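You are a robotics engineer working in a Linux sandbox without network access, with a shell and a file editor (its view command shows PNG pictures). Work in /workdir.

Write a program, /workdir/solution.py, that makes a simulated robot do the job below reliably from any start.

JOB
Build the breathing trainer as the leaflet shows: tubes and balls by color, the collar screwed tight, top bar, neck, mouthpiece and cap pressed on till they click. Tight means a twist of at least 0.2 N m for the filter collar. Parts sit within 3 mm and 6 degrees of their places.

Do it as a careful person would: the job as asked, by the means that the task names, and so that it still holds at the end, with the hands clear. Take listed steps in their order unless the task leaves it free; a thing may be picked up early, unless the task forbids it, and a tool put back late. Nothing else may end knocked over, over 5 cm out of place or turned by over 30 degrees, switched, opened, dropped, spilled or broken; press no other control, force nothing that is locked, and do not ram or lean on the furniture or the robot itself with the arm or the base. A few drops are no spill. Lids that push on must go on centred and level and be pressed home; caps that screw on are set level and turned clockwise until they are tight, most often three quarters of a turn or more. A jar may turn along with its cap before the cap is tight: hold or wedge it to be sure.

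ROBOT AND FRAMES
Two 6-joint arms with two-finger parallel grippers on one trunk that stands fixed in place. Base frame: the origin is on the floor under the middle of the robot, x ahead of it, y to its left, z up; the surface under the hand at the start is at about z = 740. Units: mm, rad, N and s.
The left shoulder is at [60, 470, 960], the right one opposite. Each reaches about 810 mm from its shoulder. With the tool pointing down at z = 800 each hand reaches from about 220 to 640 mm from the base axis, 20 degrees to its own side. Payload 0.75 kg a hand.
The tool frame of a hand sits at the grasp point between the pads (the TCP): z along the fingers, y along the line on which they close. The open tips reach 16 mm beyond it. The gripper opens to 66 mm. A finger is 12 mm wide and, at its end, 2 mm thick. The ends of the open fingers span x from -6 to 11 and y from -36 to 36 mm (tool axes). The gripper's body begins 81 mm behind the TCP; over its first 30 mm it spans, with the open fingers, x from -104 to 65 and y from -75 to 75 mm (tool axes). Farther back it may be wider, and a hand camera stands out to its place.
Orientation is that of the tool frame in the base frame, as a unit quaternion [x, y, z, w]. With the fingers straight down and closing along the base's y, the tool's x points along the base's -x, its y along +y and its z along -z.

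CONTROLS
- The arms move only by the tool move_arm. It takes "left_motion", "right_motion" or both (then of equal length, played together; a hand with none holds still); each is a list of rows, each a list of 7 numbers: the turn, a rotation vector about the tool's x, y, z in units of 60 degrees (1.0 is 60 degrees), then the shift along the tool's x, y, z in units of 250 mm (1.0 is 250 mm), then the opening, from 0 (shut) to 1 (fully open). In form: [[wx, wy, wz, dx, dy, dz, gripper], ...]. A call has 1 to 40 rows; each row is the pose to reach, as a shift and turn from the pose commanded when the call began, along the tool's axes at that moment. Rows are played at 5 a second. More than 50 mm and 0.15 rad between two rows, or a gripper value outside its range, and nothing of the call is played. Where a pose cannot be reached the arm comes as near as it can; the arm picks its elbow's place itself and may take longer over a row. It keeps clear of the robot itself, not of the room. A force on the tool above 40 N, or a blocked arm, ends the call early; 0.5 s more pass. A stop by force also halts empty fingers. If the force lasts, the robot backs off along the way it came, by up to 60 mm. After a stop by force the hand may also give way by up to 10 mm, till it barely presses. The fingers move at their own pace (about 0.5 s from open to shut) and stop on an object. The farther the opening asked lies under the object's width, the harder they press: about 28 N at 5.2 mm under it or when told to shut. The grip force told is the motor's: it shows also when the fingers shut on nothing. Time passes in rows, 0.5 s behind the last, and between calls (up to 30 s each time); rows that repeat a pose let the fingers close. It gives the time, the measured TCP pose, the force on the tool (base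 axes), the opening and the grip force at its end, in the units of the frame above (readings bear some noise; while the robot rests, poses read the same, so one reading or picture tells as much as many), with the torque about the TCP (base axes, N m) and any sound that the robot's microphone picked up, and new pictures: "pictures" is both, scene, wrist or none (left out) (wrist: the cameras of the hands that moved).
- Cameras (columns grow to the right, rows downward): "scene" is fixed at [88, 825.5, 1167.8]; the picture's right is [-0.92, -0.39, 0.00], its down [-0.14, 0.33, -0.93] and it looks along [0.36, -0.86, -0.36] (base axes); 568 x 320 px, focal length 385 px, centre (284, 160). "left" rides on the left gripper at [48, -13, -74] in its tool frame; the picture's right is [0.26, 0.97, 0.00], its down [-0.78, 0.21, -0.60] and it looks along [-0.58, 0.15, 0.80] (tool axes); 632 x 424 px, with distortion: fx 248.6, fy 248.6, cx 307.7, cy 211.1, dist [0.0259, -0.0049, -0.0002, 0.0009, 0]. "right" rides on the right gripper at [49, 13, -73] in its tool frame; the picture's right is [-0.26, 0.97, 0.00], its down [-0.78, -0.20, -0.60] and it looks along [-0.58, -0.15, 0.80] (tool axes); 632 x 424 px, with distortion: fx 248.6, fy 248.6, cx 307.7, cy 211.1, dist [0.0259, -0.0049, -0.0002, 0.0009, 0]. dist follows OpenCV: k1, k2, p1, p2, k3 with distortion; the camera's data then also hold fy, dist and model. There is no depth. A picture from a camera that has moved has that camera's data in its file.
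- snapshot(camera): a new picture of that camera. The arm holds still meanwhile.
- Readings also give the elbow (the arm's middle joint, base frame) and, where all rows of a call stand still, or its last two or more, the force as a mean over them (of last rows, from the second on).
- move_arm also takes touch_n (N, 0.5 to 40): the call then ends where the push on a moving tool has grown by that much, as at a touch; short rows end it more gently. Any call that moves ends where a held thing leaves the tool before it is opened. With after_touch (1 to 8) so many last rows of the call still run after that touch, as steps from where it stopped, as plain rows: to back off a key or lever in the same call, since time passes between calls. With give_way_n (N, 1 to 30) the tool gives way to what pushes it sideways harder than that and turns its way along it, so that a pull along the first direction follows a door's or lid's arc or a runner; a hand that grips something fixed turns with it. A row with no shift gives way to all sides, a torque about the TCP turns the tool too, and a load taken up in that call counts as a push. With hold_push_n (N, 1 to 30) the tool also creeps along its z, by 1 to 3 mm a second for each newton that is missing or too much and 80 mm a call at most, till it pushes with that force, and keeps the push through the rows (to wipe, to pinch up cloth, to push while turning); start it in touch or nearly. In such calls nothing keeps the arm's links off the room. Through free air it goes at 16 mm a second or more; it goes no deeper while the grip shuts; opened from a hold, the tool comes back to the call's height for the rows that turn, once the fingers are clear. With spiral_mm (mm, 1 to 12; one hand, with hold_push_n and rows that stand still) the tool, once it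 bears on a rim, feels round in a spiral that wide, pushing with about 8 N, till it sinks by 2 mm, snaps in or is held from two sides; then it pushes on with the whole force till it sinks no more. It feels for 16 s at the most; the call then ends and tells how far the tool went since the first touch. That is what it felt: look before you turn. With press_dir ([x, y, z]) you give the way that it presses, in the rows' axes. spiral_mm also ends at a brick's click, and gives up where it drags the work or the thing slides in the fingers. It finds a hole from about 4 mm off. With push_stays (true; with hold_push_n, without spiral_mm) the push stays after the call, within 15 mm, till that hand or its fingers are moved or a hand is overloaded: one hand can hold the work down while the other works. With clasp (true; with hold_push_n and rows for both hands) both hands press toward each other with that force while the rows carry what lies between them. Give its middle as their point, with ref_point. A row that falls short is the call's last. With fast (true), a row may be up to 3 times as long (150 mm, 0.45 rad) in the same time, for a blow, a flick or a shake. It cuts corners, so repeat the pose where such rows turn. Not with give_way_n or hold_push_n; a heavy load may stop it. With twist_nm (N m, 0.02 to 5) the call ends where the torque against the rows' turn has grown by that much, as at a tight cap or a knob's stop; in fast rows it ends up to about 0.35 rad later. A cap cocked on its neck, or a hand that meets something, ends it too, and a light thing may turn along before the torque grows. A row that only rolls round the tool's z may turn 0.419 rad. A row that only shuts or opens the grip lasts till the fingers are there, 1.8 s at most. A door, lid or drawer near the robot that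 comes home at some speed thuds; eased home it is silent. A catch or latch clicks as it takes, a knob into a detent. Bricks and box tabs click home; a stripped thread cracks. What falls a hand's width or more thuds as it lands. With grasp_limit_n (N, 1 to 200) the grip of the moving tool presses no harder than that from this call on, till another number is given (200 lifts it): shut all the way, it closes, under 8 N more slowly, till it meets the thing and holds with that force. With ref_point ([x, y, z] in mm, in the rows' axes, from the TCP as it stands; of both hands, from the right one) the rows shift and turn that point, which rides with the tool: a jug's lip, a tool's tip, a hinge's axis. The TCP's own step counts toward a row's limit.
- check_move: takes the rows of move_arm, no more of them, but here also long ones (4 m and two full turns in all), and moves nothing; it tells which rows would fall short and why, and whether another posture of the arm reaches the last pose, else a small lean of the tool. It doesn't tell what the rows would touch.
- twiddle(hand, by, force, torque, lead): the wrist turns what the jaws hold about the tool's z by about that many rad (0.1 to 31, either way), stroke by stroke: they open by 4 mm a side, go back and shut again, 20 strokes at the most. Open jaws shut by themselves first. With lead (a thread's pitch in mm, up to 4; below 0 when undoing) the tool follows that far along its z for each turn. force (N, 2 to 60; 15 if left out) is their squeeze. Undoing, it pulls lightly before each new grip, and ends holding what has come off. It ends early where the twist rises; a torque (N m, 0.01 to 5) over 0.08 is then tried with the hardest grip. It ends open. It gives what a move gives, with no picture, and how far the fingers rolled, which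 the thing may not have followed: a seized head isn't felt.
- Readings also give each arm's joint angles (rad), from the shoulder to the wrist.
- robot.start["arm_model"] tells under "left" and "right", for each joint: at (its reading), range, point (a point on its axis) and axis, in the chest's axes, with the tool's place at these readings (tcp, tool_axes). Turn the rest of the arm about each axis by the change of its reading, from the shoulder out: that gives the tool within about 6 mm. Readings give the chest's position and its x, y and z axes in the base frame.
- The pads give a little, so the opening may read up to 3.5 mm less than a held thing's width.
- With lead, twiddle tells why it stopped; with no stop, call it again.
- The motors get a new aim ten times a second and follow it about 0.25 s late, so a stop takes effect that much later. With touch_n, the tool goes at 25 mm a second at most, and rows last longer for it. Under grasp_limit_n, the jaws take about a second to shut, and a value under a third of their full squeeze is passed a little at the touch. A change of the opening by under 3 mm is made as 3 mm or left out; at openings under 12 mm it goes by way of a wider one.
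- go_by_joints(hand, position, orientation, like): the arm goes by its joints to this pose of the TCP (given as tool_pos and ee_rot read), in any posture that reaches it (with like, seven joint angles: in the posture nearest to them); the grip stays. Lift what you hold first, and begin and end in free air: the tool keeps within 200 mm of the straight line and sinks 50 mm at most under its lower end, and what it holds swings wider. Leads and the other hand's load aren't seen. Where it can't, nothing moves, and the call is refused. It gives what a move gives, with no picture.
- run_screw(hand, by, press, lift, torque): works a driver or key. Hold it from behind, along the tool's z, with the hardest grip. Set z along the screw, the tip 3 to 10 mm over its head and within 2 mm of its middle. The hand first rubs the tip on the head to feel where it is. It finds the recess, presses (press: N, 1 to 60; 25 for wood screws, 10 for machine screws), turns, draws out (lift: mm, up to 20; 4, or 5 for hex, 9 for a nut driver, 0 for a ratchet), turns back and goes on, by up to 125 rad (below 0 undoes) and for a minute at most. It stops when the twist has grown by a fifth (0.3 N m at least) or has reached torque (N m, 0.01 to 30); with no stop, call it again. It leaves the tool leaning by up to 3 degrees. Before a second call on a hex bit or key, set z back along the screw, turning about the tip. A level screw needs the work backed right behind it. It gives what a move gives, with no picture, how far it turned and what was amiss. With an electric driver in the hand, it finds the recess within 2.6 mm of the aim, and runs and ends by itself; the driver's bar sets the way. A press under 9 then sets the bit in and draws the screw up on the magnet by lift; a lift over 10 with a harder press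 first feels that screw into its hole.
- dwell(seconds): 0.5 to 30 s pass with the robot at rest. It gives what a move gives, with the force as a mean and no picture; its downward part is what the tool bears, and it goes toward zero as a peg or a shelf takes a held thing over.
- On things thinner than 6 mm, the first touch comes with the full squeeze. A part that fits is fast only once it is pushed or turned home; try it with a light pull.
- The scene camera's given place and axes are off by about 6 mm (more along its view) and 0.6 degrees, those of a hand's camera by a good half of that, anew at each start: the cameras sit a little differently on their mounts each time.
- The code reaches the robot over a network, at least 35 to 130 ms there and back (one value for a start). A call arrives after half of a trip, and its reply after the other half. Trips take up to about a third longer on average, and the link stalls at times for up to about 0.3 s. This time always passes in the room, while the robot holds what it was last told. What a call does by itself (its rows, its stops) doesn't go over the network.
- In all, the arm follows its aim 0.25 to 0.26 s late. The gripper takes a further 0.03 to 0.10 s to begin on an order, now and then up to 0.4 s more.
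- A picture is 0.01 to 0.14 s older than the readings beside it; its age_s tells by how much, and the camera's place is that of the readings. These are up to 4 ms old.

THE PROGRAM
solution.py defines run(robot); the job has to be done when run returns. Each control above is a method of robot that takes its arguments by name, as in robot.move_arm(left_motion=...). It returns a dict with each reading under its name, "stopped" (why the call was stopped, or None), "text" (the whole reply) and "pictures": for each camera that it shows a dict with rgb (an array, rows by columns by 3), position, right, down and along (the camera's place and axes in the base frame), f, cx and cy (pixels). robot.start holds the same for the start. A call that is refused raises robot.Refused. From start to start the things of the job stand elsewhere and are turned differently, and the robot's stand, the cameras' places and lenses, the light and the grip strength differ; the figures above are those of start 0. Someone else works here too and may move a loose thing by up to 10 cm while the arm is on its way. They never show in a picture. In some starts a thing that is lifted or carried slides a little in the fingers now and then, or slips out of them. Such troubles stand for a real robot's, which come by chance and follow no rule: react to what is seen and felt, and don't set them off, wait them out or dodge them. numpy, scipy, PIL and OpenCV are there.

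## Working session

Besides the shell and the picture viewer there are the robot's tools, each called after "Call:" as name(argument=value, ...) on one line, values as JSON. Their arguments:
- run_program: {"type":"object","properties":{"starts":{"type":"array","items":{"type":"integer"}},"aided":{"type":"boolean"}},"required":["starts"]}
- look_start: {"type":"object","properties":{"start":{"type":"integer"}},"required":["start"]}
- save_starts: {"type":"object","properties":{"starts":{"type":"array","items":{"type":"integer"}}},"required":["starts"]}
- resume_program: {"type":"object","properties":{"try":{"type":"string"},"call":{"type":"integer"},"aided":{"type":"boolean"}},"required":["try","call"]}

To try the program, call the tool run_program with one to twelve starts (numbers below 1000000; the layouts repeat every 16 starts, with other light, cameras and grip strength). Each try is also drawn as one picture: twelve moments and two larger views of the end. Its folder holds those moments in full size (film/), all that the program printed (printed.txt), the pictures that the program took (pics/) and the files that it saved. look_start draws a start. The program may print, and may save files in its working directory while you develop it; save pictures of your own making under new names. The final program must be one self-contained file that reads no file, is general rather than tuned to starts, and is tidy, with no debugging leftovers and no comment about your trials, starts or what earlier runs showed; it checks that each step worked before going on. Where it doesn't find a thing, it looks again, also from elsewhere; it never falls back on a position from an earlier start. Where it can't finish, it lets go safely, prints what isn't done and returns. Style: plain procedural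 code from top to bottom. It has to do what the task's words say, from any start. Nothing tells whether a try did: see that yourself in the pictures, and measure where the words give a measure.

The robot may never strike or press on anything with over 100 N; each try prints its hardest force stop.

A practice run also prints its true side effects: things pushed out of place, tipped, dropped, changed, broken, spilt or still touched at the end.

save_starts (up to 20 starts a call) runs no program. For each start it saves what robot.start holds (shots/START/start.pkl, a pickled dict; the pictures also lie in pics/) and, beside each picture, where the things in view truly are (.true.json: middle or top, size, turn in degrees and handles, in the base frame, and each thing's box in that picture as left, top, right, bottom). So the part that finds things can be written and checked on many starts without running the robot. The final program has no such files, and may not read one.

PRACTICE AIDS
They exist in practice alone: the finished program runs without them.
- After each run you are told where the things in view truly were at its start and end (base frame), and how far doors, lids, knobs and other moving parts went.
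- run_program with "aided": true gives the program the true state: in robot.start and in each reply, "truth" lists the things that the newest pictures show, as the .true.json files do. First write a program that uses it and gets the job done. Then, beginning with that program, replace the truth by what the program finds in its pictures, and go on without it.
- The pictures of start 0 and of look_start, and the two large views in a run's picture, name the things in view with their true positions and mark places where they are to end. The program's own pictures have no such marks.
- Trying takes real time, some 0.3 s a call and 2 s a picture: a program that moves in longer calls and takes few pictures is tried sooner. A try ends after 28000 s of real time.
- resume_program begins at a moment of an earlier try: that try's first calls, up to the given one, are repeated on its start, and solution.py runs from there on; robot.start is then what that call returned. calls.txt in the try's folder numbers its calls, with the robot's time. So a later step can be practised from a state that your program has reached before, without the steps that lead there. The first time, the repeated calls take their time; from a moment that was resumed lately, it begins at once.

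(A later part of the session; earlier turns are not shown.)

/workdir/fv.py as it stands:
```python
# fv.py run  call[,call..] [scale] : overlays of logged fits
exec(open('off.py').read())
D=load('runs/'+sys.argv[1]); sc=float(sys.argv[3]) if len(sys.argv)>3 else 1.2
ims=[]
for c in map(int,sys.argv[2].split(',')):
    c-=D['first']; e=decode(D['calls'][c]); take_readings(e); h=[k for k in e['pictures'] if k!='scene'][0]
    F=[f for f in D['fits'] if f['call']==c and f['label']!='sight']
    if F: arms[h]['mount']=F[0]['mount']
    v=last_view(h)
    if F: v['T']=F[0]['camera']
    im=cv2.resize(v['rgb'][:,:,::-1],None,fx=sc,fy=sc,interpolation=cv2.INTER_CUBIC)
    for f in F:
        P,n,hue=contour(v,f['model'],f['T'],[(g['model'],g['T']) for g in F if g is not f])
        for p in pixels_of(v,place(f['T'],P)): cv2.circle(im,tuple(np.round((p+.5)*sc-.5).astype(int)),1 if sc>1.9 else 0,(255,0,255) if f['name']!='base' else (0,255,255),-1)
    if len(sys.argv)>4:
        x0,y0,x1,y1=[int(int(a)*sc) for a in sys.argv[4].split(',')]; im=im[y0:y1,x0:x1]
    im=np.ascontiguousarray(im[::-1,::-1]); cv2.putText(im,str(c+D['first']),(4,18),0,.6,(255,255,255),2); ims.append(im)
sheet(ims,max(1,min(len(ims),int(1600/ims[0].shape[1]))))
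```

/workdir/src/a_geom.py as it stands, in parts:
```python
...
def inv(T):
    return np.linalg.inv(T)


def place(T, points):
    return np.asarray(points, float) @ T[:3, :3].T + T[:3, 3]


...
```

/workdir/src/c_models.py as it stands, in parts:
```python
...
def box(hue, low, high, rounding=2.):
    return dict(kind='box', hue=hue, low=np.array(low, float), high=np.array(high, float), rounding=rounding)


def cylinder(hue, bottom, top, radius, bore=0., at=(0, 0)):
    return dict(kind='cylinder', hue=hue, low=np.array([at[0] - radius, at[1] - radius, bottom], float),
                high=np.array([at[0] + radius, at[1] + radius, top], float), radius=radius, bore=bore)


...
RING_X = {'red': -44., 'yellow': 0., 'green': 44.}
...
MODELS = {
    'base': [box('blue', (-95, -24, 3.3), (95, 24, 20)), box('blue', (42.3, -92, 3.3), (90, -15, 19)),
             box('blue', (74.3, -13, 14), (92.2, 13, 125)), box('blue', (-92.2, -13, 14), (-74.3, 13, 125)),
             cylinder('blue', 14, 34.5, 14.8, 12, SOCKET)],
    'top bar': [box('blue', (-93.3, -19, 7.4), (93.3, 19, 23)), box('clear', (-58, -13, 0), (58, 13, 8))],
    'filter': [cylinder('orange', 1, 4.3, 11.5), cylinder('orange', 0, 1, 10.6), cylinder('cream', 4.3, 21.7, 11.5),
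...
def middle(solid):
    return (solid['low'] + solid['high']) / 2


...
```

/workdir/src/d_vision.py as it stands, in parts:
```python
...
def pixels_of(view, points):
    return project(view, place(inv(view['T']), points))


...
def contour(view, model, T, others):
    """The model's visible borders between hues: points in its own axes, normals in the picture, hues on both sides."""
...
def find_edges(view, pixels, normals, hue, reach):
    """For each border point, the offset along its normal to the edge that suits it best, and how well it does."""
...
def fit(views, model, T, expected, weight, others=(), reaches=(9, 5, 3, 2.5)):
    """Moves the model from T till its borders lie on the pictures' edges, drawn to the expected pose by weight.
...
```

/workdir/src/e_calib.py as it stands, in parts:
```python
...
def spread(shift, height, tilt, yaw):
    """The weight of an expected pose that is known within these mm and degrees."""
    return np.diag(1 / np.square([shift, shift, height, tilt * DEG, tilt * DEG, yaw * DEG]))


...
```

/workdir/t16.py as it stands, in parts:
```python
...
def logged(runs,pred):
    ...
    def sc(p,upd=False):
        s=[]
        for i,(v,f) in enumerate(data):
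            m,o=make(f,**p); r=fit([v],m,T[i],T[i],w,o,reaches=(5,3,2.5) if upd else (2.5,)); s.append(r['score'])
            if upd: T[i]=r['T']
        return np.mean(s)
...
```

Call:
run_program(starts=[13,10,0,2], aided=true)

```text
start 13: the program ran to its end; ended at 696 s after 395 calls; force stops 7, the hardest at 43 N; side effects: bt collar is still touched; bt top is still touched; picture: runs/013_start13/film.png
truly, at the start (base frame, mm): trainer base middle [381.0, -13.0, 807.0], turned -116.0 degrees; red banded tube middle [545.0, 240.0, 798.0], turned -90.0 degrees; red float ball middle [465.0, 185.0, 760.0], turned -90.0 degrees; yellow banded tube middle [545.0, 185.0, 798.0], turned -90.0 degrees; yellow float ball middle [457.0, 410.0, 752.0], turned -142.0 degrees; green banded tube middle [545.0, 295.0, 798.0], turned -90.0 degrees; green float ball middle [501.0, 243.0, 758.0], turned -25.0 degrees; pleated filter middle [481.0, -314.0, 753.0], turned -25.0 degrees; top bar middle [363.0, 243.0, 757.0], turned -122.0 degrees; filter collar middle [592.0, -148.0, 765.0], turned -52.0 degrees; ribbed neck middle [470.0, -253.0, 758.0], turned -72.0 degrees; mouthpiece middle [440.0, -150.0, 763.0], turned -90.0 degrees; dust cap middle [385.0, -205.0, 755.0], turned -90.0 degrees; trainer board middle [470.0, 30.0, 745.0], turned -90.0 degrees
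truly, at the end (base frame, mm): trainer base middle [376.0, 40.0, 808.0], turned -62.0 degrees; red banded tube middle [387.0, 96.0, 819.0], turned -76.0 degrees; yellow banded tube middle [410.0, 59.0, 819.0], turned 174.0 degrees; green banded tube middle [433.0, 21.0, 820.0], turned -108.0 degrees; green float ball middle [428.0, 17.0, 778.0], turned -55.0 degrees; pleated filter middle [377.0, -35.0, 779.0], turned 25.0 degrees; top bar middle [416.0, 63.0, 876.0], turned -54.0 degrees; filter collar middle [398.0, 1.0, 792.0], turned 153.0 degrees; ribbed neck middle [471.0, -251.0, 758.0], turned -72.0 degrees; mouthpiece middle [441.0, -148.0, 763.0], turned -90.0 degrees; dust cap middle [386.0, -203.0, 755.0], turned -90.0 degrees; trainer board middle [471.0, 32.0, 745.0], turned -90.0 degrees; trainer leaflet middle [806.0, 28.0, 873.0], turned -82.0 degrees
collar: the collar does not go in
collar: the right arm was stopped: stopped in row 3 (right hand): the force on the tool passed its limit at 40 N (the readings are from after the stop); the commanded pose is now the measured one
collar: the right arm was stopped: stopped in row 3 (right hand): the force on the tool passed its limit at 41 N (the readings are from after the stop); the commanded pose is now the measured one
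collar: the right arm was stopped: stopped in row 3 (right hand): the force on the tool passed its limit at 40 N (the readings are from after the stop); the commanded pose is now the measured one
collar: the right arm was stopped: stopped in row 3 (right hand): the force on the tool passed its limit at 42 N (the readings are from after the stop); the commanded pose is now the measured one
collar: the right arm was stopped: stopped in row 3 (right hand): the force on the tool passed its limit at 42 N (the readings are from after the stop); the commanded pose is now the measured one
collar: the right arm was stopped: stopped in row 3 (right hand): the force on the tool passed its limit at 43 N (the readings are from after the stop); the commanded pose is now the measured one
collar: the right arm was stopped: stopped in row 3 (right hand): the force on the tool passed its limit at 40 N (the readings are from after the stop); the commanded pose is now the measured one
Traceback (most recent call last):
  File "solution.py", line 1716, in run
    work_on(name)
    ~~~~~~~^^^^^^
  File "solution.py", line 1702, in work_on
    raise Trouble('the %s could not be put in its place' % name)
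<run_path>.Trouble: the collar could not be put in its place

start 10: the program ran to its end; ended at 1025 s after 538 calls; force stops 0; side effects: none; picture: runs/013_start10/film.png
truly, at the start (base frame, mm): trainer base middle [336.0, 1.0, 808.0], turned 105.0 degrees; red banded tube middle [583.0, 212.0, 792.0], turned -127.0 degrees; red float ball middle [451.0, 161.0, 758.0], turned -171.0 degrees; yellow banded tube middle [515.0, 158.0, 798.0], turned 62.0 degrees; yellow float ball middle [398.0, 300.0, 760.0], turned -91.0 degrees; green banded tube middle [488.0, 287.0, 798.0], turned 25.0 degrees; green float ball middle [418.0, 204.0, 758.0], turned -76.0 degrees; pleated filter middle [403.0, -252.0, 759.0], turned -53.0 degrees; top bar middle [309.0, 217.0, 757.0], turned 109.0 degrees; filter collar middle [482.0, -117.0, 765.0], turned 82.0 degrees; ribbed neck middle [411.0, -347.0, 752.0], turned -95.0 degrees; mouthpiece middle [368.0, -144.0, 763.0], turned -91.0 degrees; dust cap middle [290.0, -209.0, 755.0], turned 19.0 degrees; trainer board middle [400.0, 35.0, 745.0], turned -91.0 degrees
truly, at the end (base frame, mm): trainer base middle [352.0, 11.0, 808.0], turned -33.0 degrees; red banded tube middle [333.0, 64.0, 818.0], turned -149.0 degrees; red float ball middle [332.0, 63.0, 778.0], turned 174.0 degrees; yellow banded tube middle [370.0, 40.0, 818.0], turned 115.0 degrees; yellow float ball middle [370.0, 39.0, 778.0], turned -124.0 degrees; green banded tube middle [408.0, 16.0, 818.0], turned -1.0 degrees; green float ball middle [408.0, 16.0, 778.0], turned -90.0 degrees; top bar middle [370.0, 40.0, 876.0], turned 149.0 degrees; filter collar middle [389.0, -53.0, 796.0], turned 5.0 degrees; ribbed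 neck middle [411.0, -347.0, 752.0], turned -95.0 degrees; mouthpiece middle [368.0, -144.0, 763.0], turned -91.0 degrees; dust cap middle [290.0, -208.0, 755.0], turned 19.0 degrees; trainer board middle [400.0, 36.0, 745.0], turned -91.0 degrees
collar: the right arm does not reach
collar: the collar is not in sight
collar: the collar is not in sight
collar: the collar is not in sight
collar: the collar is not in sight
collar: the collar is not in sight
collar: the collar is not in sight
collar: the collar is not in sight
collar: the collar is not in sight
Traceback (most recent call last):
  File "solution.py", line 1716, in run
    work_on(name)
    ~~~~~~~^^^^^^
  File "solution.py", line 1702, in work_on
    raise Trouble('the %s could not be put in its place' % name)
<run_path>.Trouble: the collar could not be put in its place

start 0: the program ran to its end; ended at 832 s after 415 calls; force stops 0; side effects: none; picture: runs/013_start0/film.png
truly, at the start (base frame, mm): trainer base middle [386.0, 54.0, 808.0], turned 171.0 degrees; red banded tube middle [564.0, 218.0, 755.0], turned 87.0 degrees; red float ball middle [365.0, 185.0, 760.0], turned -90.0 degrees; yellow banded tube middle [445.0, 185.0, 798.0], turned -90.0 degrees; yellow float ball middle [393.0, 405.0, 752.0], turned -176.0 degrees; green banded tube middle [445.0, 295.0, 798.0], turned -90.0 degrees; green float ball middle [398.0, 235.0, 758.0], turned -90.0 degrees; pleated filter middle [287.0, -352.0, 753.0], turned -55.0 degrees; top bar middle [290.0, 235.0, 757.0], turned -90.0 degrees; filter collar middle [466.0, -141.0, 765.0], turned -19.0 degrees; ribbed neck middle [339.0, -246.0, 758.0], turned -135.0 degrees; mouthpiece middle [389.0, -148.0, 758.0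], turned 130.0 degrees; dust cap middle [273.0, -176.0, 755.0], turned -147.0 degrees; trainer board middle [370.0, 30.0, 745.0], turned -90.0 degrees; green school t-shirt middle [678.0, 394.0, 772.0], its own corners (two of the hem, then the upper outer ends) [[599.0, 390.0, 741.0], [671.0, 398.0, 741.0], [727.0, 296.0, 741.0], [623.0, 471.0, 741.0]], the middle of its top edge [762.0, 371.0, 745.0], 20% lying open; trainer leaflet middle [719.0, 44.0, 873.0], turned -90.0 degrees
truly, at the end (base frame, mm): trainer base middle [320.0, 10.0, 808.0], turned -31.0 degrees; red banded tube middle [300.0, 61.0, 818.0], turned 85.0 degrees; red float ball middle [365.0, 185.0, 760.0], turned -90.0 degrees; yellow banded tube middle [338.0, 40.0, 818.0], turned -109.0 degrees; yellow float ball middle [393.0, 405.0, 752.0], turned -176.0 degrees; green banded tube middle [375.0, 16.0, 818.0], turned 108.0 degrees; green float ball middle [398.0, 235.0, 758.0], turned -90.0 degrees; pleated filter middle [287.0, -352.0, 753.0], turned -55.0 degrees; top bar middle [290.0, 235.0, 757.0], turned -90.0 degrees; filter collar middle [466.0, -141.0, 765.0], turned -19.0 degrees; ribbed neck middle [339.0, -246.0, 758.0], turned -135.0 degrees; mouthpiece middle [389.0, -148.0, 758.0], turned 130.0 degrees; dust cap middle [273.0, -176.0, 755.0], turned -147.0 degrees; trainer board middle [370.0, 30.0, 745.0], turned -90.0 degrees
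red ball: the red ball is not in sight
red ball: the red ball is not in sight
red ball: the red ball is not in sight
red ball: the red ball is not in sight
red ball: the red ball is not in sight
red ball: the red ball is not in sight
red ball: the red ball is not in sight
red ball: the red ball is not in sight
red ball: the red ball is not in sight
Traceback (most recent call last):
  File "solution.py", line 1716, in run
    work_on(name)
    ~~~~~~~^^^^^^
  File "solution.py", line 1702, in work_on
    raise Trouble('the %s could not be put in its place' % name)
<run_path>.Trouble: the red ball could not be put in its place

start 2: the program ran to its end; ended at 815 s after 448 calls; force stops 0; side effects: bt tube2 is still touched; picture: runs/013_start2/film.png
truly, at the start (base frame, mm): trainer base middle [363.0, -49.0, 808.0], turned -17.0 degrees; red banded tube middle [492.0, 190.0, 798.0], turned 145.0 degrees; red float ball middle [398.0, 146.0, 758.0], turned 155.0 degrees; yellow banded tube middle [472.0, 106.0, 798.0], turned 171.0 degrees; yellow float ball middle [439.0, 363.0, 752.0], turned -103.0 degrees; green banded tube middle [445.0, 245.0, 798.0], turned -90.0 degrees; green float ball middle [365.0, 190.0, 760.0], turned -90.0 degrees; pleated filter middle [355.0, -410.0, 753.0], turned -64.0 degrees; top bar middle [290.0, 185.0, 757.0], turned -90.0 degrees; filter collar middle [494.0, -204.0, 765.0], turned 12.0 degrees; ribbed neck middle [378.0, -327.0, 758.0], turned 55.0 degrees; mouthpiece middle [387.0, -197.0, 758.0], turned -42.0 degrees; dust cap middle [286.0, -239.0, 755.0], turned 22.0 degrees; trainer board middle [370.0, -20.0, 745.0], turned -90.0 degrees; trainer leaflet middle [698.0, -28.0, 873.0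], turned -87.0 degrees
truly, at the end (base frame, mm): trainer base middle [347.0, 62.0, 821.0], turned 161.0 degrees; red banded tube middle [280.0, -1.0, 777.0], turned 32.0 degrees; red float ball middle [398.0, 146.0, 758.0], turned 155.0 degrees; yellow banded tube middle [334.0, 28.0, 820.0], turned -46.0 degrees; green banded tube middle [376.0, 15.0, 835.0], turned -78.0 degrees; green float ball middle [365.0, 190.0, 760.0], turned -90.0 degrees; pleated filter middle [355.0, -410.0, 753.0], turned -64.0 degrees; top bar middle [267.0, 189.0, 765.0], turned -69.0 degrees; filter collar middle [494.0, -204.0, 765.0], turned 12.0 degrees; ribbed neck middle [378.0, -327.0, 758.0], turned 55.0 degrees; mouthpiece middle [387.0, -197.0, 758.0], turned -42.0 degrees; dust cap middle [286.0, -239.0, 755.0], turned 22.0 degrees; trainer board middle [370.0, -20.0, 745.0], turned -90.0 degrees; trainer leaflet middle [698.0, -28.0, 873.0], turned -87.0 degrees
red tube: the red tube does not go in
yellow tube: the base is not in its place
yellow tube: the base is not in its place
green tube: the base is not in its place
green tube: the base is not in its place
green tube: the base is not in its place
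green tube: the base is not in its place
green tube: the base is not in its place
green tube: the base is not in its place
green tube: the base is not in its place
green tube: the base is not in its place
green tube: the base is not in its place
Traceback (most recent call last):
  File "solution.py", line 1716, in run
    work_on(name)
    ~~~~~~~^^^^^^
  File "solution.py", line 1702, in work_on
    raise Trouble('the %s could not be put in its place' % name)
<run_path>.Trouble: the green tube could not be put in its place
```

```bash
cd /workdir; sed -n '/CHECK top bar/,$p' runs/013_start13/log.txt | cut -c1-200 | head -170
```

```text
[237] CHECK top bar real 823 sim 439.6
[237] MOVE filter right 2.76 True [384.7 -33.1 769.9]
[240]   fit inspect filter score 0.79 111 err [ 4.4  3.1 -0.5] tilt 0 0
[243]   fit at grip filter score 0.72 174 err [ 4.5  3.7 -0.9] tilt 0 0
[243]      moved [ 0.1  0.6 -0.5 -0.1 -0.1 -0. ]
[245]   grip 21.6 32.9
[246]   route lack -0.3
[248]   fit held filter score 0.74 116 err [ 1.7  2.7 -1.5] tilt 1 1
[248]      slid [ 0.5 -0.3  0.5  0.2  0.6 -0. ] 21.6
[248]   fit assembly base score 0.58 276 err [ 1.3  3.5 -1.9] tilt 1 0
[250]   fit held filter score 0.75 117 err [ 2.1  3.  -2. ] tilt 1 1
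[250]      slid [-0.  -0.1 -0.2  0.1 -0.2 -0. ] 21.6
[250]   fit assembly base score 0.63 238 err [ 1.2  2.9 -2.9] tilt 0 0
[257]   lowered [0.8 1.2 3.4] [1.0, 0.7, 7.9]
[258]   tried [0.4 1.  2.8] [-2.2, -2.8, 0.8]
[261]   fit assembly base score 0.55 425 err [ 1.3  3.3 -1.9] tilt 1 0
[261]   fit seated filter score 0.86 68 err [2.  1.6 1. ] tilt 0 0
[261]      off seat [ 0.8 -2.2  4.8 -0.6 -0.   0. ] [[380.0, -36.0, 779.0], [766.0, 792.0], 0]
[261] CHECK filter real 896 sim 483.4
[261] MOVE collar right 3.51 False [ 395. -248.  746.]
[264]   fit inspect collar score 0.53 69 err [2.2 5.1 0.3] tilt 0 0
[267]   fit at grip collar score 0.81 67 err [2.6 5.  1. ] tilt 0 0
[267]      moved [ 0.4 -0.3  0.7 -0.5 -0.1 -0. ]
[269]   grip 16.5 32.9
[273]   fit held collar score 0.94 56 err [4.1 3.6 0.1] tilt 1 1
[273]      slid [-0.6  0.  -0.4  0.1 -1.1  0.1] 16.5
[277] CHECK via collar real 952 sim 522.4
[277] MOVE collar right 1.51 True [383.6 -32.6 766.3]
[279]   fit inspect collar score 0.9 79 err [3.8 1.7 0. ] tilt 0 0
[282]   fit at grip collar score 0.91 80 err [ 3.1  1.4 -0. ] tilt 0 0
[282]      moved [-0.8 -0.4 -0.  -0.3  0.1 -0. ]
[285]   grip 16.2 33.1
[288]   fit held collar score 0.85 68 err [2.  2.6 1.2] tilt 1 1
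[288]      slid [ 0.1  0.1 -0.4 -0.   0.  -0. ] 16.2
[288]   fit assembly base score 0.64 128 err [ 1.4  3.  -2. ] tilt 1 0
[290]   fit held collar score 0.9 73 err [1.8 2.1 0.9] tilt 1 1
[290]      slid [ 0.   0.  -0.3  0.  -0.2 -0. ] 16.2
[290]   fit assembly base score 0.59 152 err [ 1.4  3.4 -2.1] tilt 1 0
[291]   lowered [ 1.7 -0.4 12. ] [-7.7, -11.3, 14.1]
[292]   tried [ 1.7 -0.4 12. ] [-7.2, -10.9, 13.6]
[294]   fit held collar score 0.89 72 err [0.8 2.4 1.3] tilt 1 2
[294]      slid [ 0.8  0.2 -0.2 -0.2  1.2 -0. ] 16.5
[294]   fit assembly base score 0.58 160 err [ 1.   3.2 -1.7] tilt 0 0
[296]   fit held collar score 0.9 72 err [1.2 2.7 1.7] tilt 0 0
[296]      slid [-0.   0.  -0.1 -0.1 -0.   0. ] 16.5
[296]   fit assembly base score 0.58 163 err [ 1.5  4.1 -1.7] tilt 0 0
[300]   lowered [ 4.3  4.7 14.5] [-2.1, -3.6, 14.0]
[301]   tried [ 3.5  4.4 13.4] [-3.9, -4.8, 11.8]
[303]   fit held collar score 0.86 96 err [2.  2.4 1.5] tilt 6 8
[303]      slid [ 3.9 -0.  -0.8 -0.   6.9  0. ] 16.5
[303]   fit assembly base score 0.57 169 err [ 1.6  3.5 -1.9] tilt 0 0
[305]   fit held collar score 0.91 100 err [0.5 2.  1.2] tilt 0 2
[305]      slid [ 0.4  0.   0.3 -0.1  0.9  0. ] 16.5
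[305]   fit assembly base score 0.54 207 err [ 1.3  2.6 -2.3] tilt 0 0
[309]   lowered [ 0.9  0.7 13.5] [-3.7, -5.9, 14.6]
[310]   tried [ 0.4  1.  13. ] [-5.2, -7.1, 12.9]
[312]   fit held collar score 0.86 100 err [1.1 1.6 1.4] tilt 0 1
[312]      slid [ 0.4  0.2 -0.  -0.2  0.4  0. ] 16.2
[312]   fit assembly base score 0.67 159 err [ 1.5  3.3 -2.1] tilt 0 0
[314]   fit held collar score 0.84 100 err [1.3 1.9 1.1] tilt 1 0
[314]      slid [-0.   0.1 -0.  -0.1 -0.   0. ] 16.2
[314]   fit assembly base score 0.61 170 err [ 1.6  3.6 -1.8] tilt 0 0
[321]   lowered [ 3.3  4.9 17.3] [-0.7, -2.3, 16.3]
[322]   tried [ 3.3  4.8 16.8] [-4.9, -6.5, 13.1]
[324]   fit held collar score 0.82 99 err [1.  1.9 1.3] tilt 1 2
[324]      slid [ 0.6  0.  -0.3 -0.   0.9  0. ] 16.2
[324]   fit assembly base score 0.6 160 err [ 1.9  3.  -2. ] tilt 0 0
[326]   fit held collar score 0.88 101 err [1.4 1.9 0.6] tilt 0 2
[326]      slid [-0.   0.   0.3 -0.1  0.3  0. ] 16.2
[326]   fit assembly base score 0.53 197 err [ 1.9  3.2 -2.4] tilt 0 0
[328]   lowered [ 0.7 -0.9 13.3] [-6.3, -10.5, 18.4]
[329]   tried [ 1.  -0.6 13.4] [-12.1, -16.7, 14.6]
[330] TROUBLE the collar does not go in
[335]   fit held collar score 0.87 101 err [2.  1.7 1.5] tilt 0 2
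[335]      slid [ 1.  -0.2 -0.1  0.3  1.6 -0. ] 16.5
[338]    ! stopped in row 3 (right hand): the force on the tool passed its limit at 40 N (the readings are from after the stop); the commanded pose is now the measured one ['stops so far: 1, the harde
[338] TROUBLE the right arm was stopped: stopped in row 3 (right hand): the force on the tool passed its limit at 40 N (the readings are from after the stop); the commanded pose is now the measured on
[339]    ! None ['stops so far: 1, the hardest at 40 N']
[340]    ! None ['stops so far: 1, the hardest at 40 N']
[341]    ! None ['stops so far: 1, the hardest at 40 N']
[342]    ! None ['stops so far: 1, the hardest at 40 N']
[343]    ! None ['stops so far: 1, the hardest at 40 N']
[343]   fit held collar score 0.27 86 err [1.5 4.  2.7] tilt 0 27
[343]      slid [0. 0. 0. 0. 0. 0.] 16.5
[344]    ! None ['stops so far: 1, the hardest at 40 N']
[345]    ! stopped in row 3 (right hand): the force on the tool passed its limit at 41 N (the readings are from after the stop); the commanded pose is now the measured one ['stops so far: 2, the harde
[345] TROUBLE the right arm was stopped: stopped in row 3 (right hand): the force on the tool passed its limit at 41 N (the readings are from after the stop); the commanded pose is now the measured on
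[346]    ! None ['stops so far: 2, the hardest at 41 N']
[347]    ! None ['stops so far: 2, the hardest at 41 N']
[348]    ! None ['stops so far: 2, the hardest at 41 N']
[349]    ! None ['stops so far: 2, the hardest at 41 N']
[350]    ! None ['stops so far: 2, the hardest at 41 N']
[350]   fit held collar score 0.2 83 err [2.3 3.  2.6] tilt 0 32
[350]      slid [0. 0. 0. 0. 0. 0.] 16.5
[351]    ! None ['stops so far: 2, the hardest at 41 N']
[352]    ! None ['stops so far: 2, the hardest at 41 N']
[353]    ! stopped in row 3 (right hand): the force on the tool passed its limit at 40 N (the readings are from after the stop); the commanded pose is now the measured one ['stops so far: 3, the harde
[353] TROUBLE the right arm was stopped: stopped in row 3 (right hand): the force on the tool passed its limit at 40 N (the readings are from after the stop); the commanded pose is now the measured on
[354]    ! None ['stops so far: 3, the hardest at 41 N']
[355]    ! None ['stops so far: 3, the hardest at 41 N']
[356]    ! None ['stops so far: 3, the hardest at 41 N']
[357]    ! None ['stops so far: 3, the hardest at 41 N']
[358]    ! None ['stops so far: 3, the hardest at 41 N']
[358]   fit held collar score 0.1 88 err [3.2 5.5 3.2] tilt 0 47
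[358]      slid [0. 0. 0. 0. 0. 0.] 16.5
[359]    ! None ['stops so far: 3, the hardest at 41 N']
[360]    ! None ['stops so far: 3, the hardest at 41 N']
[361]    ! None ['stops so far: 3, the hardest at 41 N']
[362]    ! stopped in row 3 (right hand): the force on the tool passed its limit at 42 N (the readings are from after the stop); the commanded pose is now the measured one ['heard: pop', 'stops so far
[362] TROUBLE the right arm was stopped: stopped in row 3 (right hand): the force on the tool passed its limit at 42 N (the readings are from after the stop); the commanded pose is now the measured on
[363]    ! None ['stops so far: 4, the hardest at 42 N']
[364]    ! None ['stops so far: 4, the hardest at 42 N']
[365]    ! None ['stops so far: 4, the hardest at 42 N']
[365]   route lack -0.2
[366]    ! None ['stops so far: 4, the hardest at 42 N']
[367]    ! None ['stops so far: 4, the hardest at 42 N']
[367]   fit held collar score 0.1 87 err [ 4.6  7.9 -3. ] tilt 1 63
[367]      slid [0. 0. 0. 0. 0. 0.] 16.5
[368]    ! None ['stops so far: 4, the hardest at 42 N']
[369]    ! None ['stops so far: 4, the hardest at 42 N']
[370]    ! None ['stops so far: 4, the hardest at 42 N']
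[371]    ! None ['stops so far: 4, the hardest at 42 N']
[372]    ! None ['stops so far: 4, the hardest at 42 N']
[373]    ! None ['stops so far: 4, the hardest at 42 N']
[374]    ! stopped in row 3 (right hand): the force on the tool passed its limit at 42 N (the readings are from after the stop); the commanded pose is now the measured one ['stops so far: 5, the harde
[374] TROUBLE the right arm was stopped: stopped in row 3 (right hand): the force on the tool passed its limit at 42 N (the readings are from after the stop); the commanded pose is now the measured on
[375]    ! None ['stops so far: 5, the hardest at 42 N']
[376]    ! None ['stops so far: 5, the hardest at 42 N']
[377]    ! None ['stops so far: 5, the hardest at 42 N']
[377]   route lack -2.14
[378]    ! None ['stops so far: 5, the hardest at 42 N']
[379]    ! None ['stops so far: 5, the hardest at 42 N']
[379]   fit held collar score 0.1 101 err [ 6.7 13.6 -9. ] tilt 1 70
[379]      slid [0. 0. 0. 0. 0. 0.] 16.5
[380]    ! None ['stops so far: 5, the hardest at 42 N']
[381]    ! None ['stops so far: 5, the hardest at 42 N']
[382]    ! None ['stops so far: 5, the hardest at 42 N']
[383]    ! None ['stops so far: 5, the hardest at 42 N']
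[384]    ! None ['stops so far: 5, the hardest at 42 N']
[385]    ! stopped in row 3 (right hand): the force on the tool passed its limit at 43 N (the readings are from after the stop); the commanded pose is now the measured one ['stops so far: 6, the harde
[385] TROUBLE the right arm was stopped: stopped in row 3 (right hand): the force on the tool passed its limit at 43 N (the readings are from after the stop); the commanded pose is now the measured on
[386]    ! None ['stops so far: 6, the hardest at 43 N']
[387]    ! None ['stops so far: 6, the hardest at 43 N']
[388]    ! None ['stops so far: 6, the hardest at 43 N']
[388]   route lack -2.1
[389]    ! None ['stops so far: 6, the hardest at 43 N']
[390]    ! None ['stops so far: 6, the hardest at 43 N']
[390]   fit held collar score 0.1 98 err [ 7.4 12.7 -9.3] tilt 2 71
[390]      slid [0. 0. 0. 0. 0. 0.] 16.5
[391]    ! None ['stops so far: 6, the hardest at 43 N']
[392]    ! None ['stops so far: 6, the hardest at 43 N']
[393]    ! None ['stops so far: 6, the hardest at 43 N']
[394]    ! None ['stops so far: 6, the hardest at 43 N']
[395]    ! stopped in row 3 (right hand): the force on the tool passed its limit at 40 N (the readings are from after the stop); the commanded pose is now the measured one ['stops so far: 7, the harde
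[395] TROUBLE the right arm was stopped: stopped in row 3 (right hand): the force on the tool passed its limit at 40 N (the readings are from after the stop); the commanded pose is now the measured on
[395] Traceback (most recent call last):
  File "solution.py", line 1716, in run
    work_on(name)
    ~~~~~~~^^^^^^
  File "solution.py", line 1702, in work_on
    raise Trouble('the %s could not be put in its place' % name)
<run_path>.Trouble: the collar could not be put in its place
```

```bash
cd /workdir; sed -n '/CHECK top bar/,$p' runs/013_start10/log.txt | grep -v slid | cut -c1-220 | head -36; python3 fv.py 013_start13 250,261,290,303 1.25
```

```text
[245] CHECK top bar real 851 sim 461.6
[245] MOVE filter right 2.78 True [392.8 -53.5 770.6]
[248]   fit inspect filter score 0.89 64 err [ 1.8 -1.1  0.3] tilt 0 0
[251]   fit at grip filter score 0.77 145 err [ 1.3 -1.2 -0. ] tilt 0 0
[251]      moved [-0.5 -0.1 -0.3 -0.3 -0.1  0. ]
[253]   grip 21.6 33.1
[256]   fit held filter score 0.68 97 err [ 2.5 -0.5  0.7] tilt 0 1
[256]   fit assembly base score 0.58 206 err [ 2.7 -0.  -1. ] tilt 0 0
[258]   fit held filter score 0.66 96 err [ 2.9 -0.3 -1. ] tilt 1 1
[258]   fit assembly base score 0.53 178 err [ 2.9 -0.1 -1.1] tilt 0 0
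[262]   lowered [0.8 0.4 3.9] [-5.7, -7.1, 0.3]
[263]   tried [0.8 0.4 3.9] [-0.3, 0.3, 1.0]
[266]   fit assembly base score 0.58 302 err [ 2.9  0.7 -0.7] tilt 0 0
[266]   fit seated filter score 0.89 55 err [ 2.1 -1.4  1.8] tilt 0 0
[266]      off seat [ 0.8 -1.2  3.9 -0.8  0.   0. ] [[391.0, -54.0, 779.0], [766.0, 792.0], 0]
[266] CHECK filter real 915 sim 501.5
[266] MOVE collar right 2.04 True [392.9 -54.1 767.9]
[268]   fit inspect collar score 0.6 77 err [ 2.1 -1.4  1.3] tilt 0 0
[271]   fit at grip collar score 0.94 79 err [ 2.5 -1.2  1.9] tilt 0 0
[271]      moved [ 0.3  0.2  0.5  0.1  0.  -0. ]
[276]   grip 16.6 32.6
[279]   fit held collar score 0.75 72 err [ 1.9 -0.7  1.1] tilt 0 2
[279]   fit assembly base score 0.5 233 err [3.  0.2 0.7] tilt 0 0
[281]   fit held collar score 0.75 74 err [ 1.7 -1.3  1.6] tilt 0 1
[281]   fit assembly base score 0.5 242 err [3.2 0.2 1.2] tilt 0 0
[286]   lowered [-0.6 -1.3  9. ] [-7.6, -9.6, 9.1]
[287]   tried [-1.2 -0.2  9. ] [-6.8, -7.4, 8.6]
[287]   strokes -108.0 102.0
[287]   steady [1.1 0.  0.3 0.5 1.3 2.  inf 0.1 0.4 0.7 1.6 2.5] [-24.   16.4  31.3  38.1  20.2   7.2 -20.8   6.9  17.1  22.7   9.7  -9.9]
[294]    turn 10 [ 0.6  1.9  0.9  0.2 -0.3  0.7] [0.11, -0.22, 0.05] [1.0, 1.5, 0.6] 0.03
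[295]    turn 20 [ 0.3  1.5  0.9  0.1 -0.2  0.6] [-0.01, -0.17, 0.03] [1.1, 1.9, 0.1] 0.02
[296]    turn 29 [ 0.1  1.3  0.6  0.1 -0.2  0.8] [-0.14, -0.1, 0.08] [2.0, 3.8, 2.1] 0.01
[297]    turn 40 [ 0.1  1.3  0.6  0.1 -0.2  0.7] [-0.08, -0.17, 0.1] [2.8, 3.6, 0.3] -0.01
[298]    turn 50 [-0.1  1.5  0.6  0.1 -0.1  0.8] [0.0, -0.32, 0.13] [-0.6, -0.1, -0.4] -0.05
[299]    turn 54 [-0.1  1.5  0.6  0.1 -0.1  0.5] [-0.24, 0.09, 0.06] [3.6, 6.0, 3.2] 0.01
[300]    turn 64 [-0.5  1.   0.   0.  -0.   0.5] [-0.32, 0.15, 0.06] [4.9, 7.0, 4.5] 0.09
```

View /workdir/v/a.png

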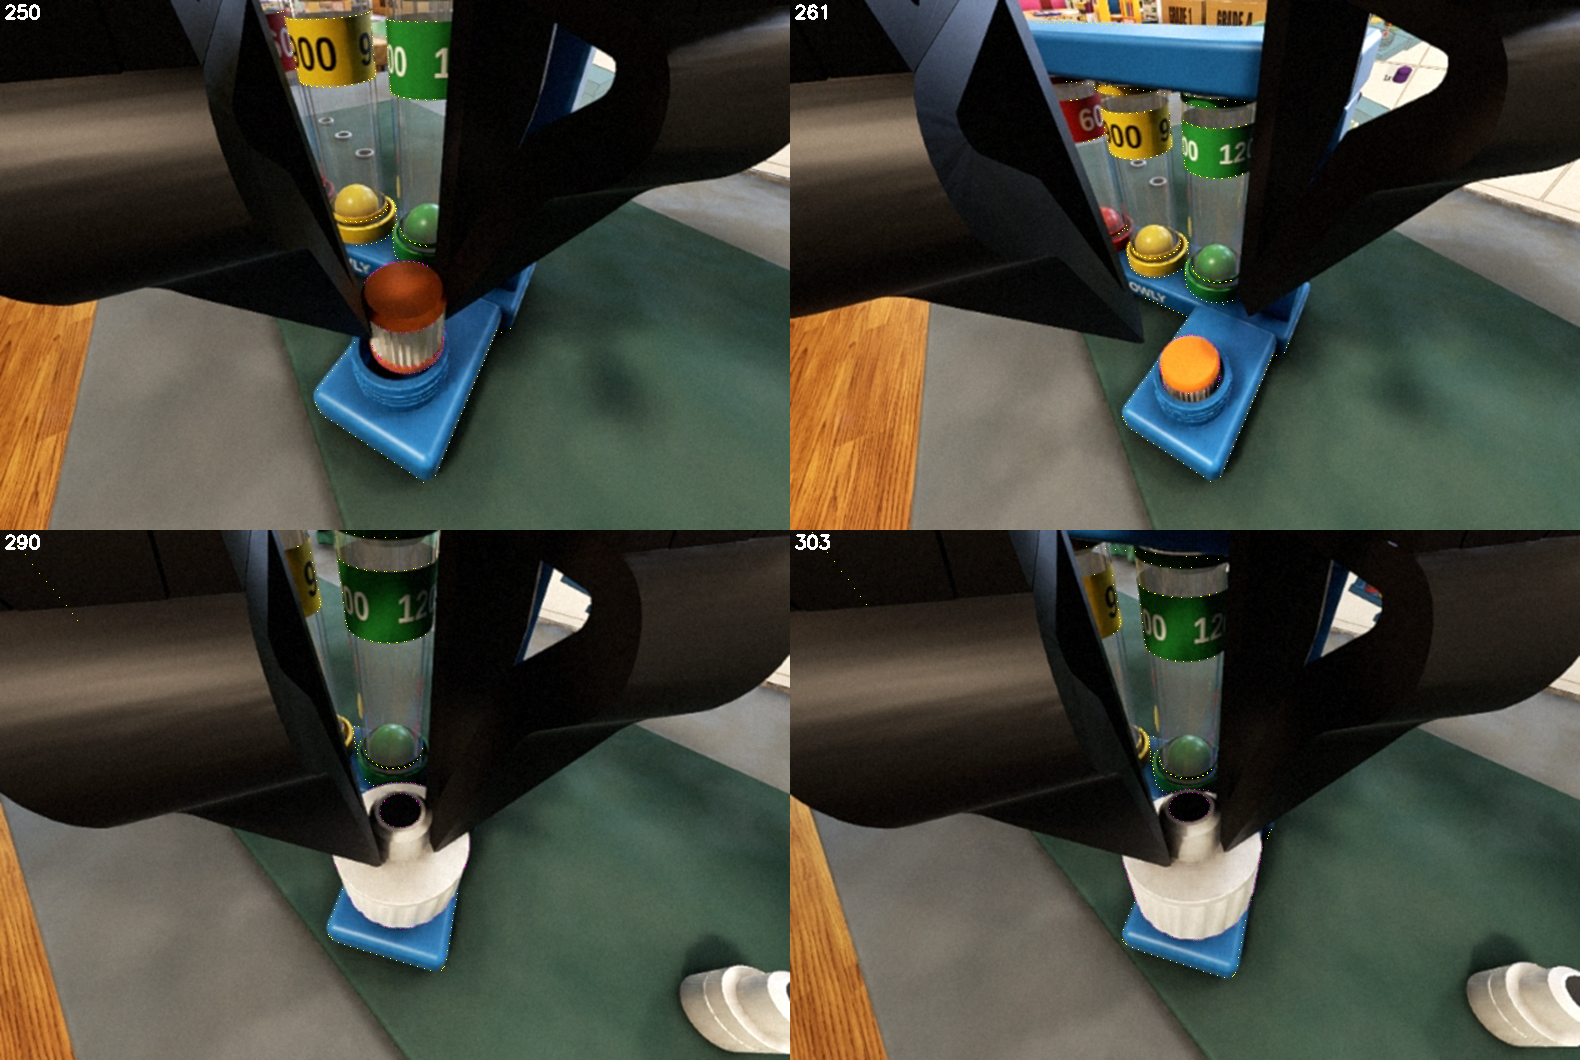

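```bash
cd /workdir; sed -n '/\[300\]    turn/,/TROUBLE/p' runs/013_start10/log.txt | grep -v slid | cut -c1-330 | head -60
```

```text
[300]    turn 64 [-0.5  1.   0.   0.  -0.   0.5] [-0.32, 0.15, 0.06] [4.9, 7.0, 4.5] 0.09
[301]    turn 74 [-0.5  1.   0.   0.  -0.   0.8] [-0.02, -0.23, 0.05] [-0.8, 0.9, -1.3] -0.04
[302]    turn 84 [-0.8  1.3  0.   0.1  0.   0.7] [-0.04, -0.17, 0.1] [0.1, 0.2, 0.1] -0.08
[303]    turn 94 [-0.8  1.3  0.   0.1  0.   0.6] [-0.28, 0.09, 0.03] [5.2, 7.1, 1.7] -0.02
[304]    turn 101 [-0.6  1.5  0.   0.2 -0.1  0.7] [-0.3, 0.2, 0.03] [5.4, 7.9, 5.0] 0.0
[306] TROUBLE the right arm does not reach
```

```bash
cd /workdir; cat > t18.py <<'EOF'
exec(open('t16.py').read().split("def optimise")[0])
def gauss(data,make,p,sig,rounds=4,w=spread(10,10,5,5)):
    keys=list(p); x0=np.array([p[k] for k in keys],float); x=x0.copy(); S=np.array([sig.get(k,1.5) for k in keys]); T=[f['T'] for v,f in data]
    for rd in range(rounds):
        N=np.diag(1/S**2); g=(x0-x)/S**2; sc=[]
        for i,(v,f) in enumerate(data):
            m,o=make(f,dict(zip(keys,x))); r=fit([v],m,T[i],T[i],w,o,reaches=(5,3,2.5)); T[i]=r['T']; sc.append(r['score'])
            dm=[make(f,dict(zip(keys,x+.1*e)))[0] for e in np.eye(len(keys))]
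            A=[];E=[];W=[]
            for j,s in enumerate(m):
                if s['hue']=='clear': continue
                try: P,n,hue=contour(v,[s],T[i],o+[(m[:j]+m[j+1:],T[i])]*(len(m)>1))
                except Exception: continue
                if len(P)<2: continue
                px=pixels_of(v,place(T[i],P)); off,q=find_edges(v,px,n,hue,2.5)
                world=place(T[i],P); seen=place(inv(v['T']),world)
                sl=np.c_[n,-(n*seen[:,:2]).sum(1)/seen[:,2]]*v['f']/seen[:,2:]@v['T'][:3,:3].T
                u=(P-s['low'])/(s['high']-s['low']); cols=[]
                inner=(np.abs(np.hypot(*(P-middle(s))[:,:2].T)-s.get('bore',-9))<.05)&(s['kind']=='cylinder')
                for mm in dm:
                    t=mm[j]; Q=t['low']+u*(t['high']-t['low'])
                    if inner.any(): Q[inner,:2]=middle(t)[:2]+(P-middle(s))[inner,:2]*t['bore']/s['bore']
                    cols.append((((Q-P)/.1)@T[i][:3,:3].T*sl).sum(1))
                A.append(np.c_[np.array(cols).T,sl,np.cross(world-T[i][:3,3],sl)]);E.append(off);W.append(q/(1+(off/1.3)**2)**2)
            if not A: continue
            A=np.vstack(A);E=np.concatenate(E);W=np.concatenate(W)*.3;k=len(keys)
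            H=A.T@(A*W[:,None]);b=A.T@(E*W);Hp=np.linalg.inv(H[k:,k:]+w)
            N+=H[:k,:k]-H[:k,k:]@Hp@H[k:,:k]; g+=b[:k]-H[:k,k:]@Hp@b[k:]
        x=x+np.linalg.solve(N,g)
        print(rd,round(np.mean(sc),3),flush=True)
    sd=np.sqrt(np.diag(np.linalg.inv(N)))
    print(' '.join('%s=%.1f(%+.1f,%.1f)'%(k,a,a-b,s) for k,a,b,s in zip(keys,x,x0,sd)))
def lift(m,d): return [dict(s,low=s['low']+d,high=s['high']+d) for s in m]
def tube(c,P): return [cylinder(c,P.b0,P.b1,P.br,P.br-.3),cylinder(c,P.r0,P.r1,P.rr,P.rb),cylinder(c,P.l0,P.l1,P.lr,P.lr-.3),cylinder('clear',0,102.5,15.2,14.2)]
class O:
    def __init__(s,d): s.__dict__=d
if sys.argv[1]=='asm':
    data=logged(sys.argv[2].split(','),lambda f:f['name']=='base' and f['label'] in('sight','assembly') and f['count']>150 and f['score']>.5)
    data=[d for d in data if len(d[1]['model'])<=33]; data=data[::max(1,len(data)//55)]; print(len(data))
    def make(f,p):
        P=O(p); n=len(f['model'])
        m=[box('blue',(-P.bx,-P.by,P.zb),(P.bx,P.by,P.zt)),box('blue',(P.a0,P.ay,P.ab),(P.a1,-15,P.az)),box('blue',(P.p0,-P.py,14),(P.p1,P.py,P.pz)),box('blue',(-P.p1,-P.py,14),(-P.p0,P.py,P.pz)),cylinder('blue',14,P.sz,P.sr,12,(P.sx,P.sy))]
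        for c,x in RING_X.items(): m+=[cylinder(c,P.zt,P.rz,P.ro,P.ri,(x*P.pitch/44,0)),cylinder('dark',P.zt,P.zt+.2,4.6,0,(x*P.pitch/44,0))]
        for c,x in RING_X.items():
            if len(m)<n: m+=lift(tube(c,P),(x*P.pitch/44,0,20))
        for c,x in RING_X.items():
            if len(m)<n: m+=lift(MODELS[c+' ball'],(x*P.pitch/44,0,20))
        if len(m)<n: m+=[box('blue',(-P.tx,-P.ty,P.t0),(P.tx,P.ty,P.t1)),box('clear',(-58,-13,118),(58,13,126))]
        if len(m)<n: m+=lift(MODELS['filter'],(P.fx,P.fy,P.fz))
        return m,[(g['model'],g['T']) for g in f['peers'] if g['label']=='held']
    gauss(data,make,dict(bx=95,by=24,zb=3.3,zt=20,a0=42.3,a1=90,ay=-92,ab=3.3,az=19,p0=74.3,p1=92.2,py=13,pz=125,sz=34.5,sr=15.5,sx=66,sy=-68,rz=29.5,ro=19.6,ri=16.6,pitch=44,
        b0=75,b1=95,br=15.6,r0=102.5,r1=104,rr=15.7,rb=14,l0=9.4,l1=12.5,lr=15.6,tx=93.3,ty=19,t0=125.7,t1=141.3,fx=66,fy=-68,fz=20),dict(bx=.05,pz=.05),6)
EOF
export OMP_NUM_THREADS=1 OPENBLAS_NUM_THREADS=1; (python3 t18.py asm 013_start13,013_start0 > a.txt 2>&1 & python3 t18.py asm 013_start10 > b.txt 2>&1; wait); cat a.txt b.txt
```

```text
56
0 0.602
1 0.663
2 0.678
3 0.681
4 0.682
5 0.682
bx=95.0(+0.0,0.0) by=24.2(+0.2,0.1) zb=3.5(+0.2,0.4) zt=20.3(+0.3,0.2) a0=42.4(+0.1,0.1) a1=90.1(+0.1,0.2) ay=-91.7(+0.3,0.2) ab=3.5(+0.2,0.4) az=19.2(+0.2,0.3) p0=74.1(-0.2,0.2) p1=92.2(+0.0,0.2) py=13.3(+0.3,0.1) pz=125.0(-0.0,0.0) sz=35.4(+0.9,0.6) sr=16.3(+0.8,0.4) sx=66.2(+0.2,0.3) sy=-68.4(-0.4,0.3) rz=29.7(+0.2,0.3) ro=19.7(+0.1,0.1) ri=16.4(-0.2,0.1) pitch=44.0(-0.0,0.1) b0=74.2(-0.8,0.2) b1=93.9(-1.1,0.2) br=15.9(+0.3,0.1) r0=101.0(-1.5,0.2) r1=103.6(-0.4,0.2) rr=15.9(+0.2,0.1) rb=14.8(+0.8,0.1) l0=9.6(+0.2,1.4) l1=13.9(+1.4,0.3) lr=16.2(+0.6,0.2) tx=93.3(-0.0,1.5) ty=18.8(-0.2,1.0) t0=125.3(-0.4,0.3) t1=141.1(-0.2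,1.3) fx=66.2(+0.2,0.4) fy=-68.7(-0.7,0.5) fz=20.8(+0.8,1.0)
31
0 0.643
1 0.702
2 0.716
3 0.726
4 0.725
5 0.729
bx=95.0(-0.0,0.0) by=24.1(+0.1,0.1) zb=3.0(-0.3,0.4) zt=19.7(-0.3,0.3) a0=42.6(+0.3,0.2) a1=90.2(+0.2,0.3) ay=-92.2(-0.2,0.2) ab=3.4(+0.1,0.5) az=18.8(-0.2,0.5) p0=74.6(+0.3,0.2) p1=92.7(+0.5,0.2) py=12.9(-0.1,0.1) pz=125.0(-0.0,0.0) sz=35.6(+1.1,0.7) sr=16.0(+0.5,0.5) sx=66.2(+0.2,0.4) sy=-68.6(-0.6,0.4) rz=29.0(-0.5,0.3) ro=19.7(+0.1,0.1) ri=16.7(+0.1,0.1) pitch=44.3(+0.3,0.1) b0=73.7(-1.3,0.3) b1=93.6(-1.4,0.3) br=15.7(+0.1,0.1) r0=101.8(-0.7,0.4) r1=104.2(+0.2,0.3) rr=15.9(+0.2,0.1) rb=14.9(+0.9,0.1) l0=10.7(+1.3,0.5) l1=14.4(+1.9,0.5) lr=15.8(+0.2,0.3) tx=93.3(-0.0,1.5) ty=19.3(+0.3,1.2) t0=126.1(+0.4,0.5) t1=141.3(-0.0,1.5) fx=66.6(+0.6,0.4) fy=-68.3(-0.3,0.5) fz=20.4(+0.4,1.2)
```

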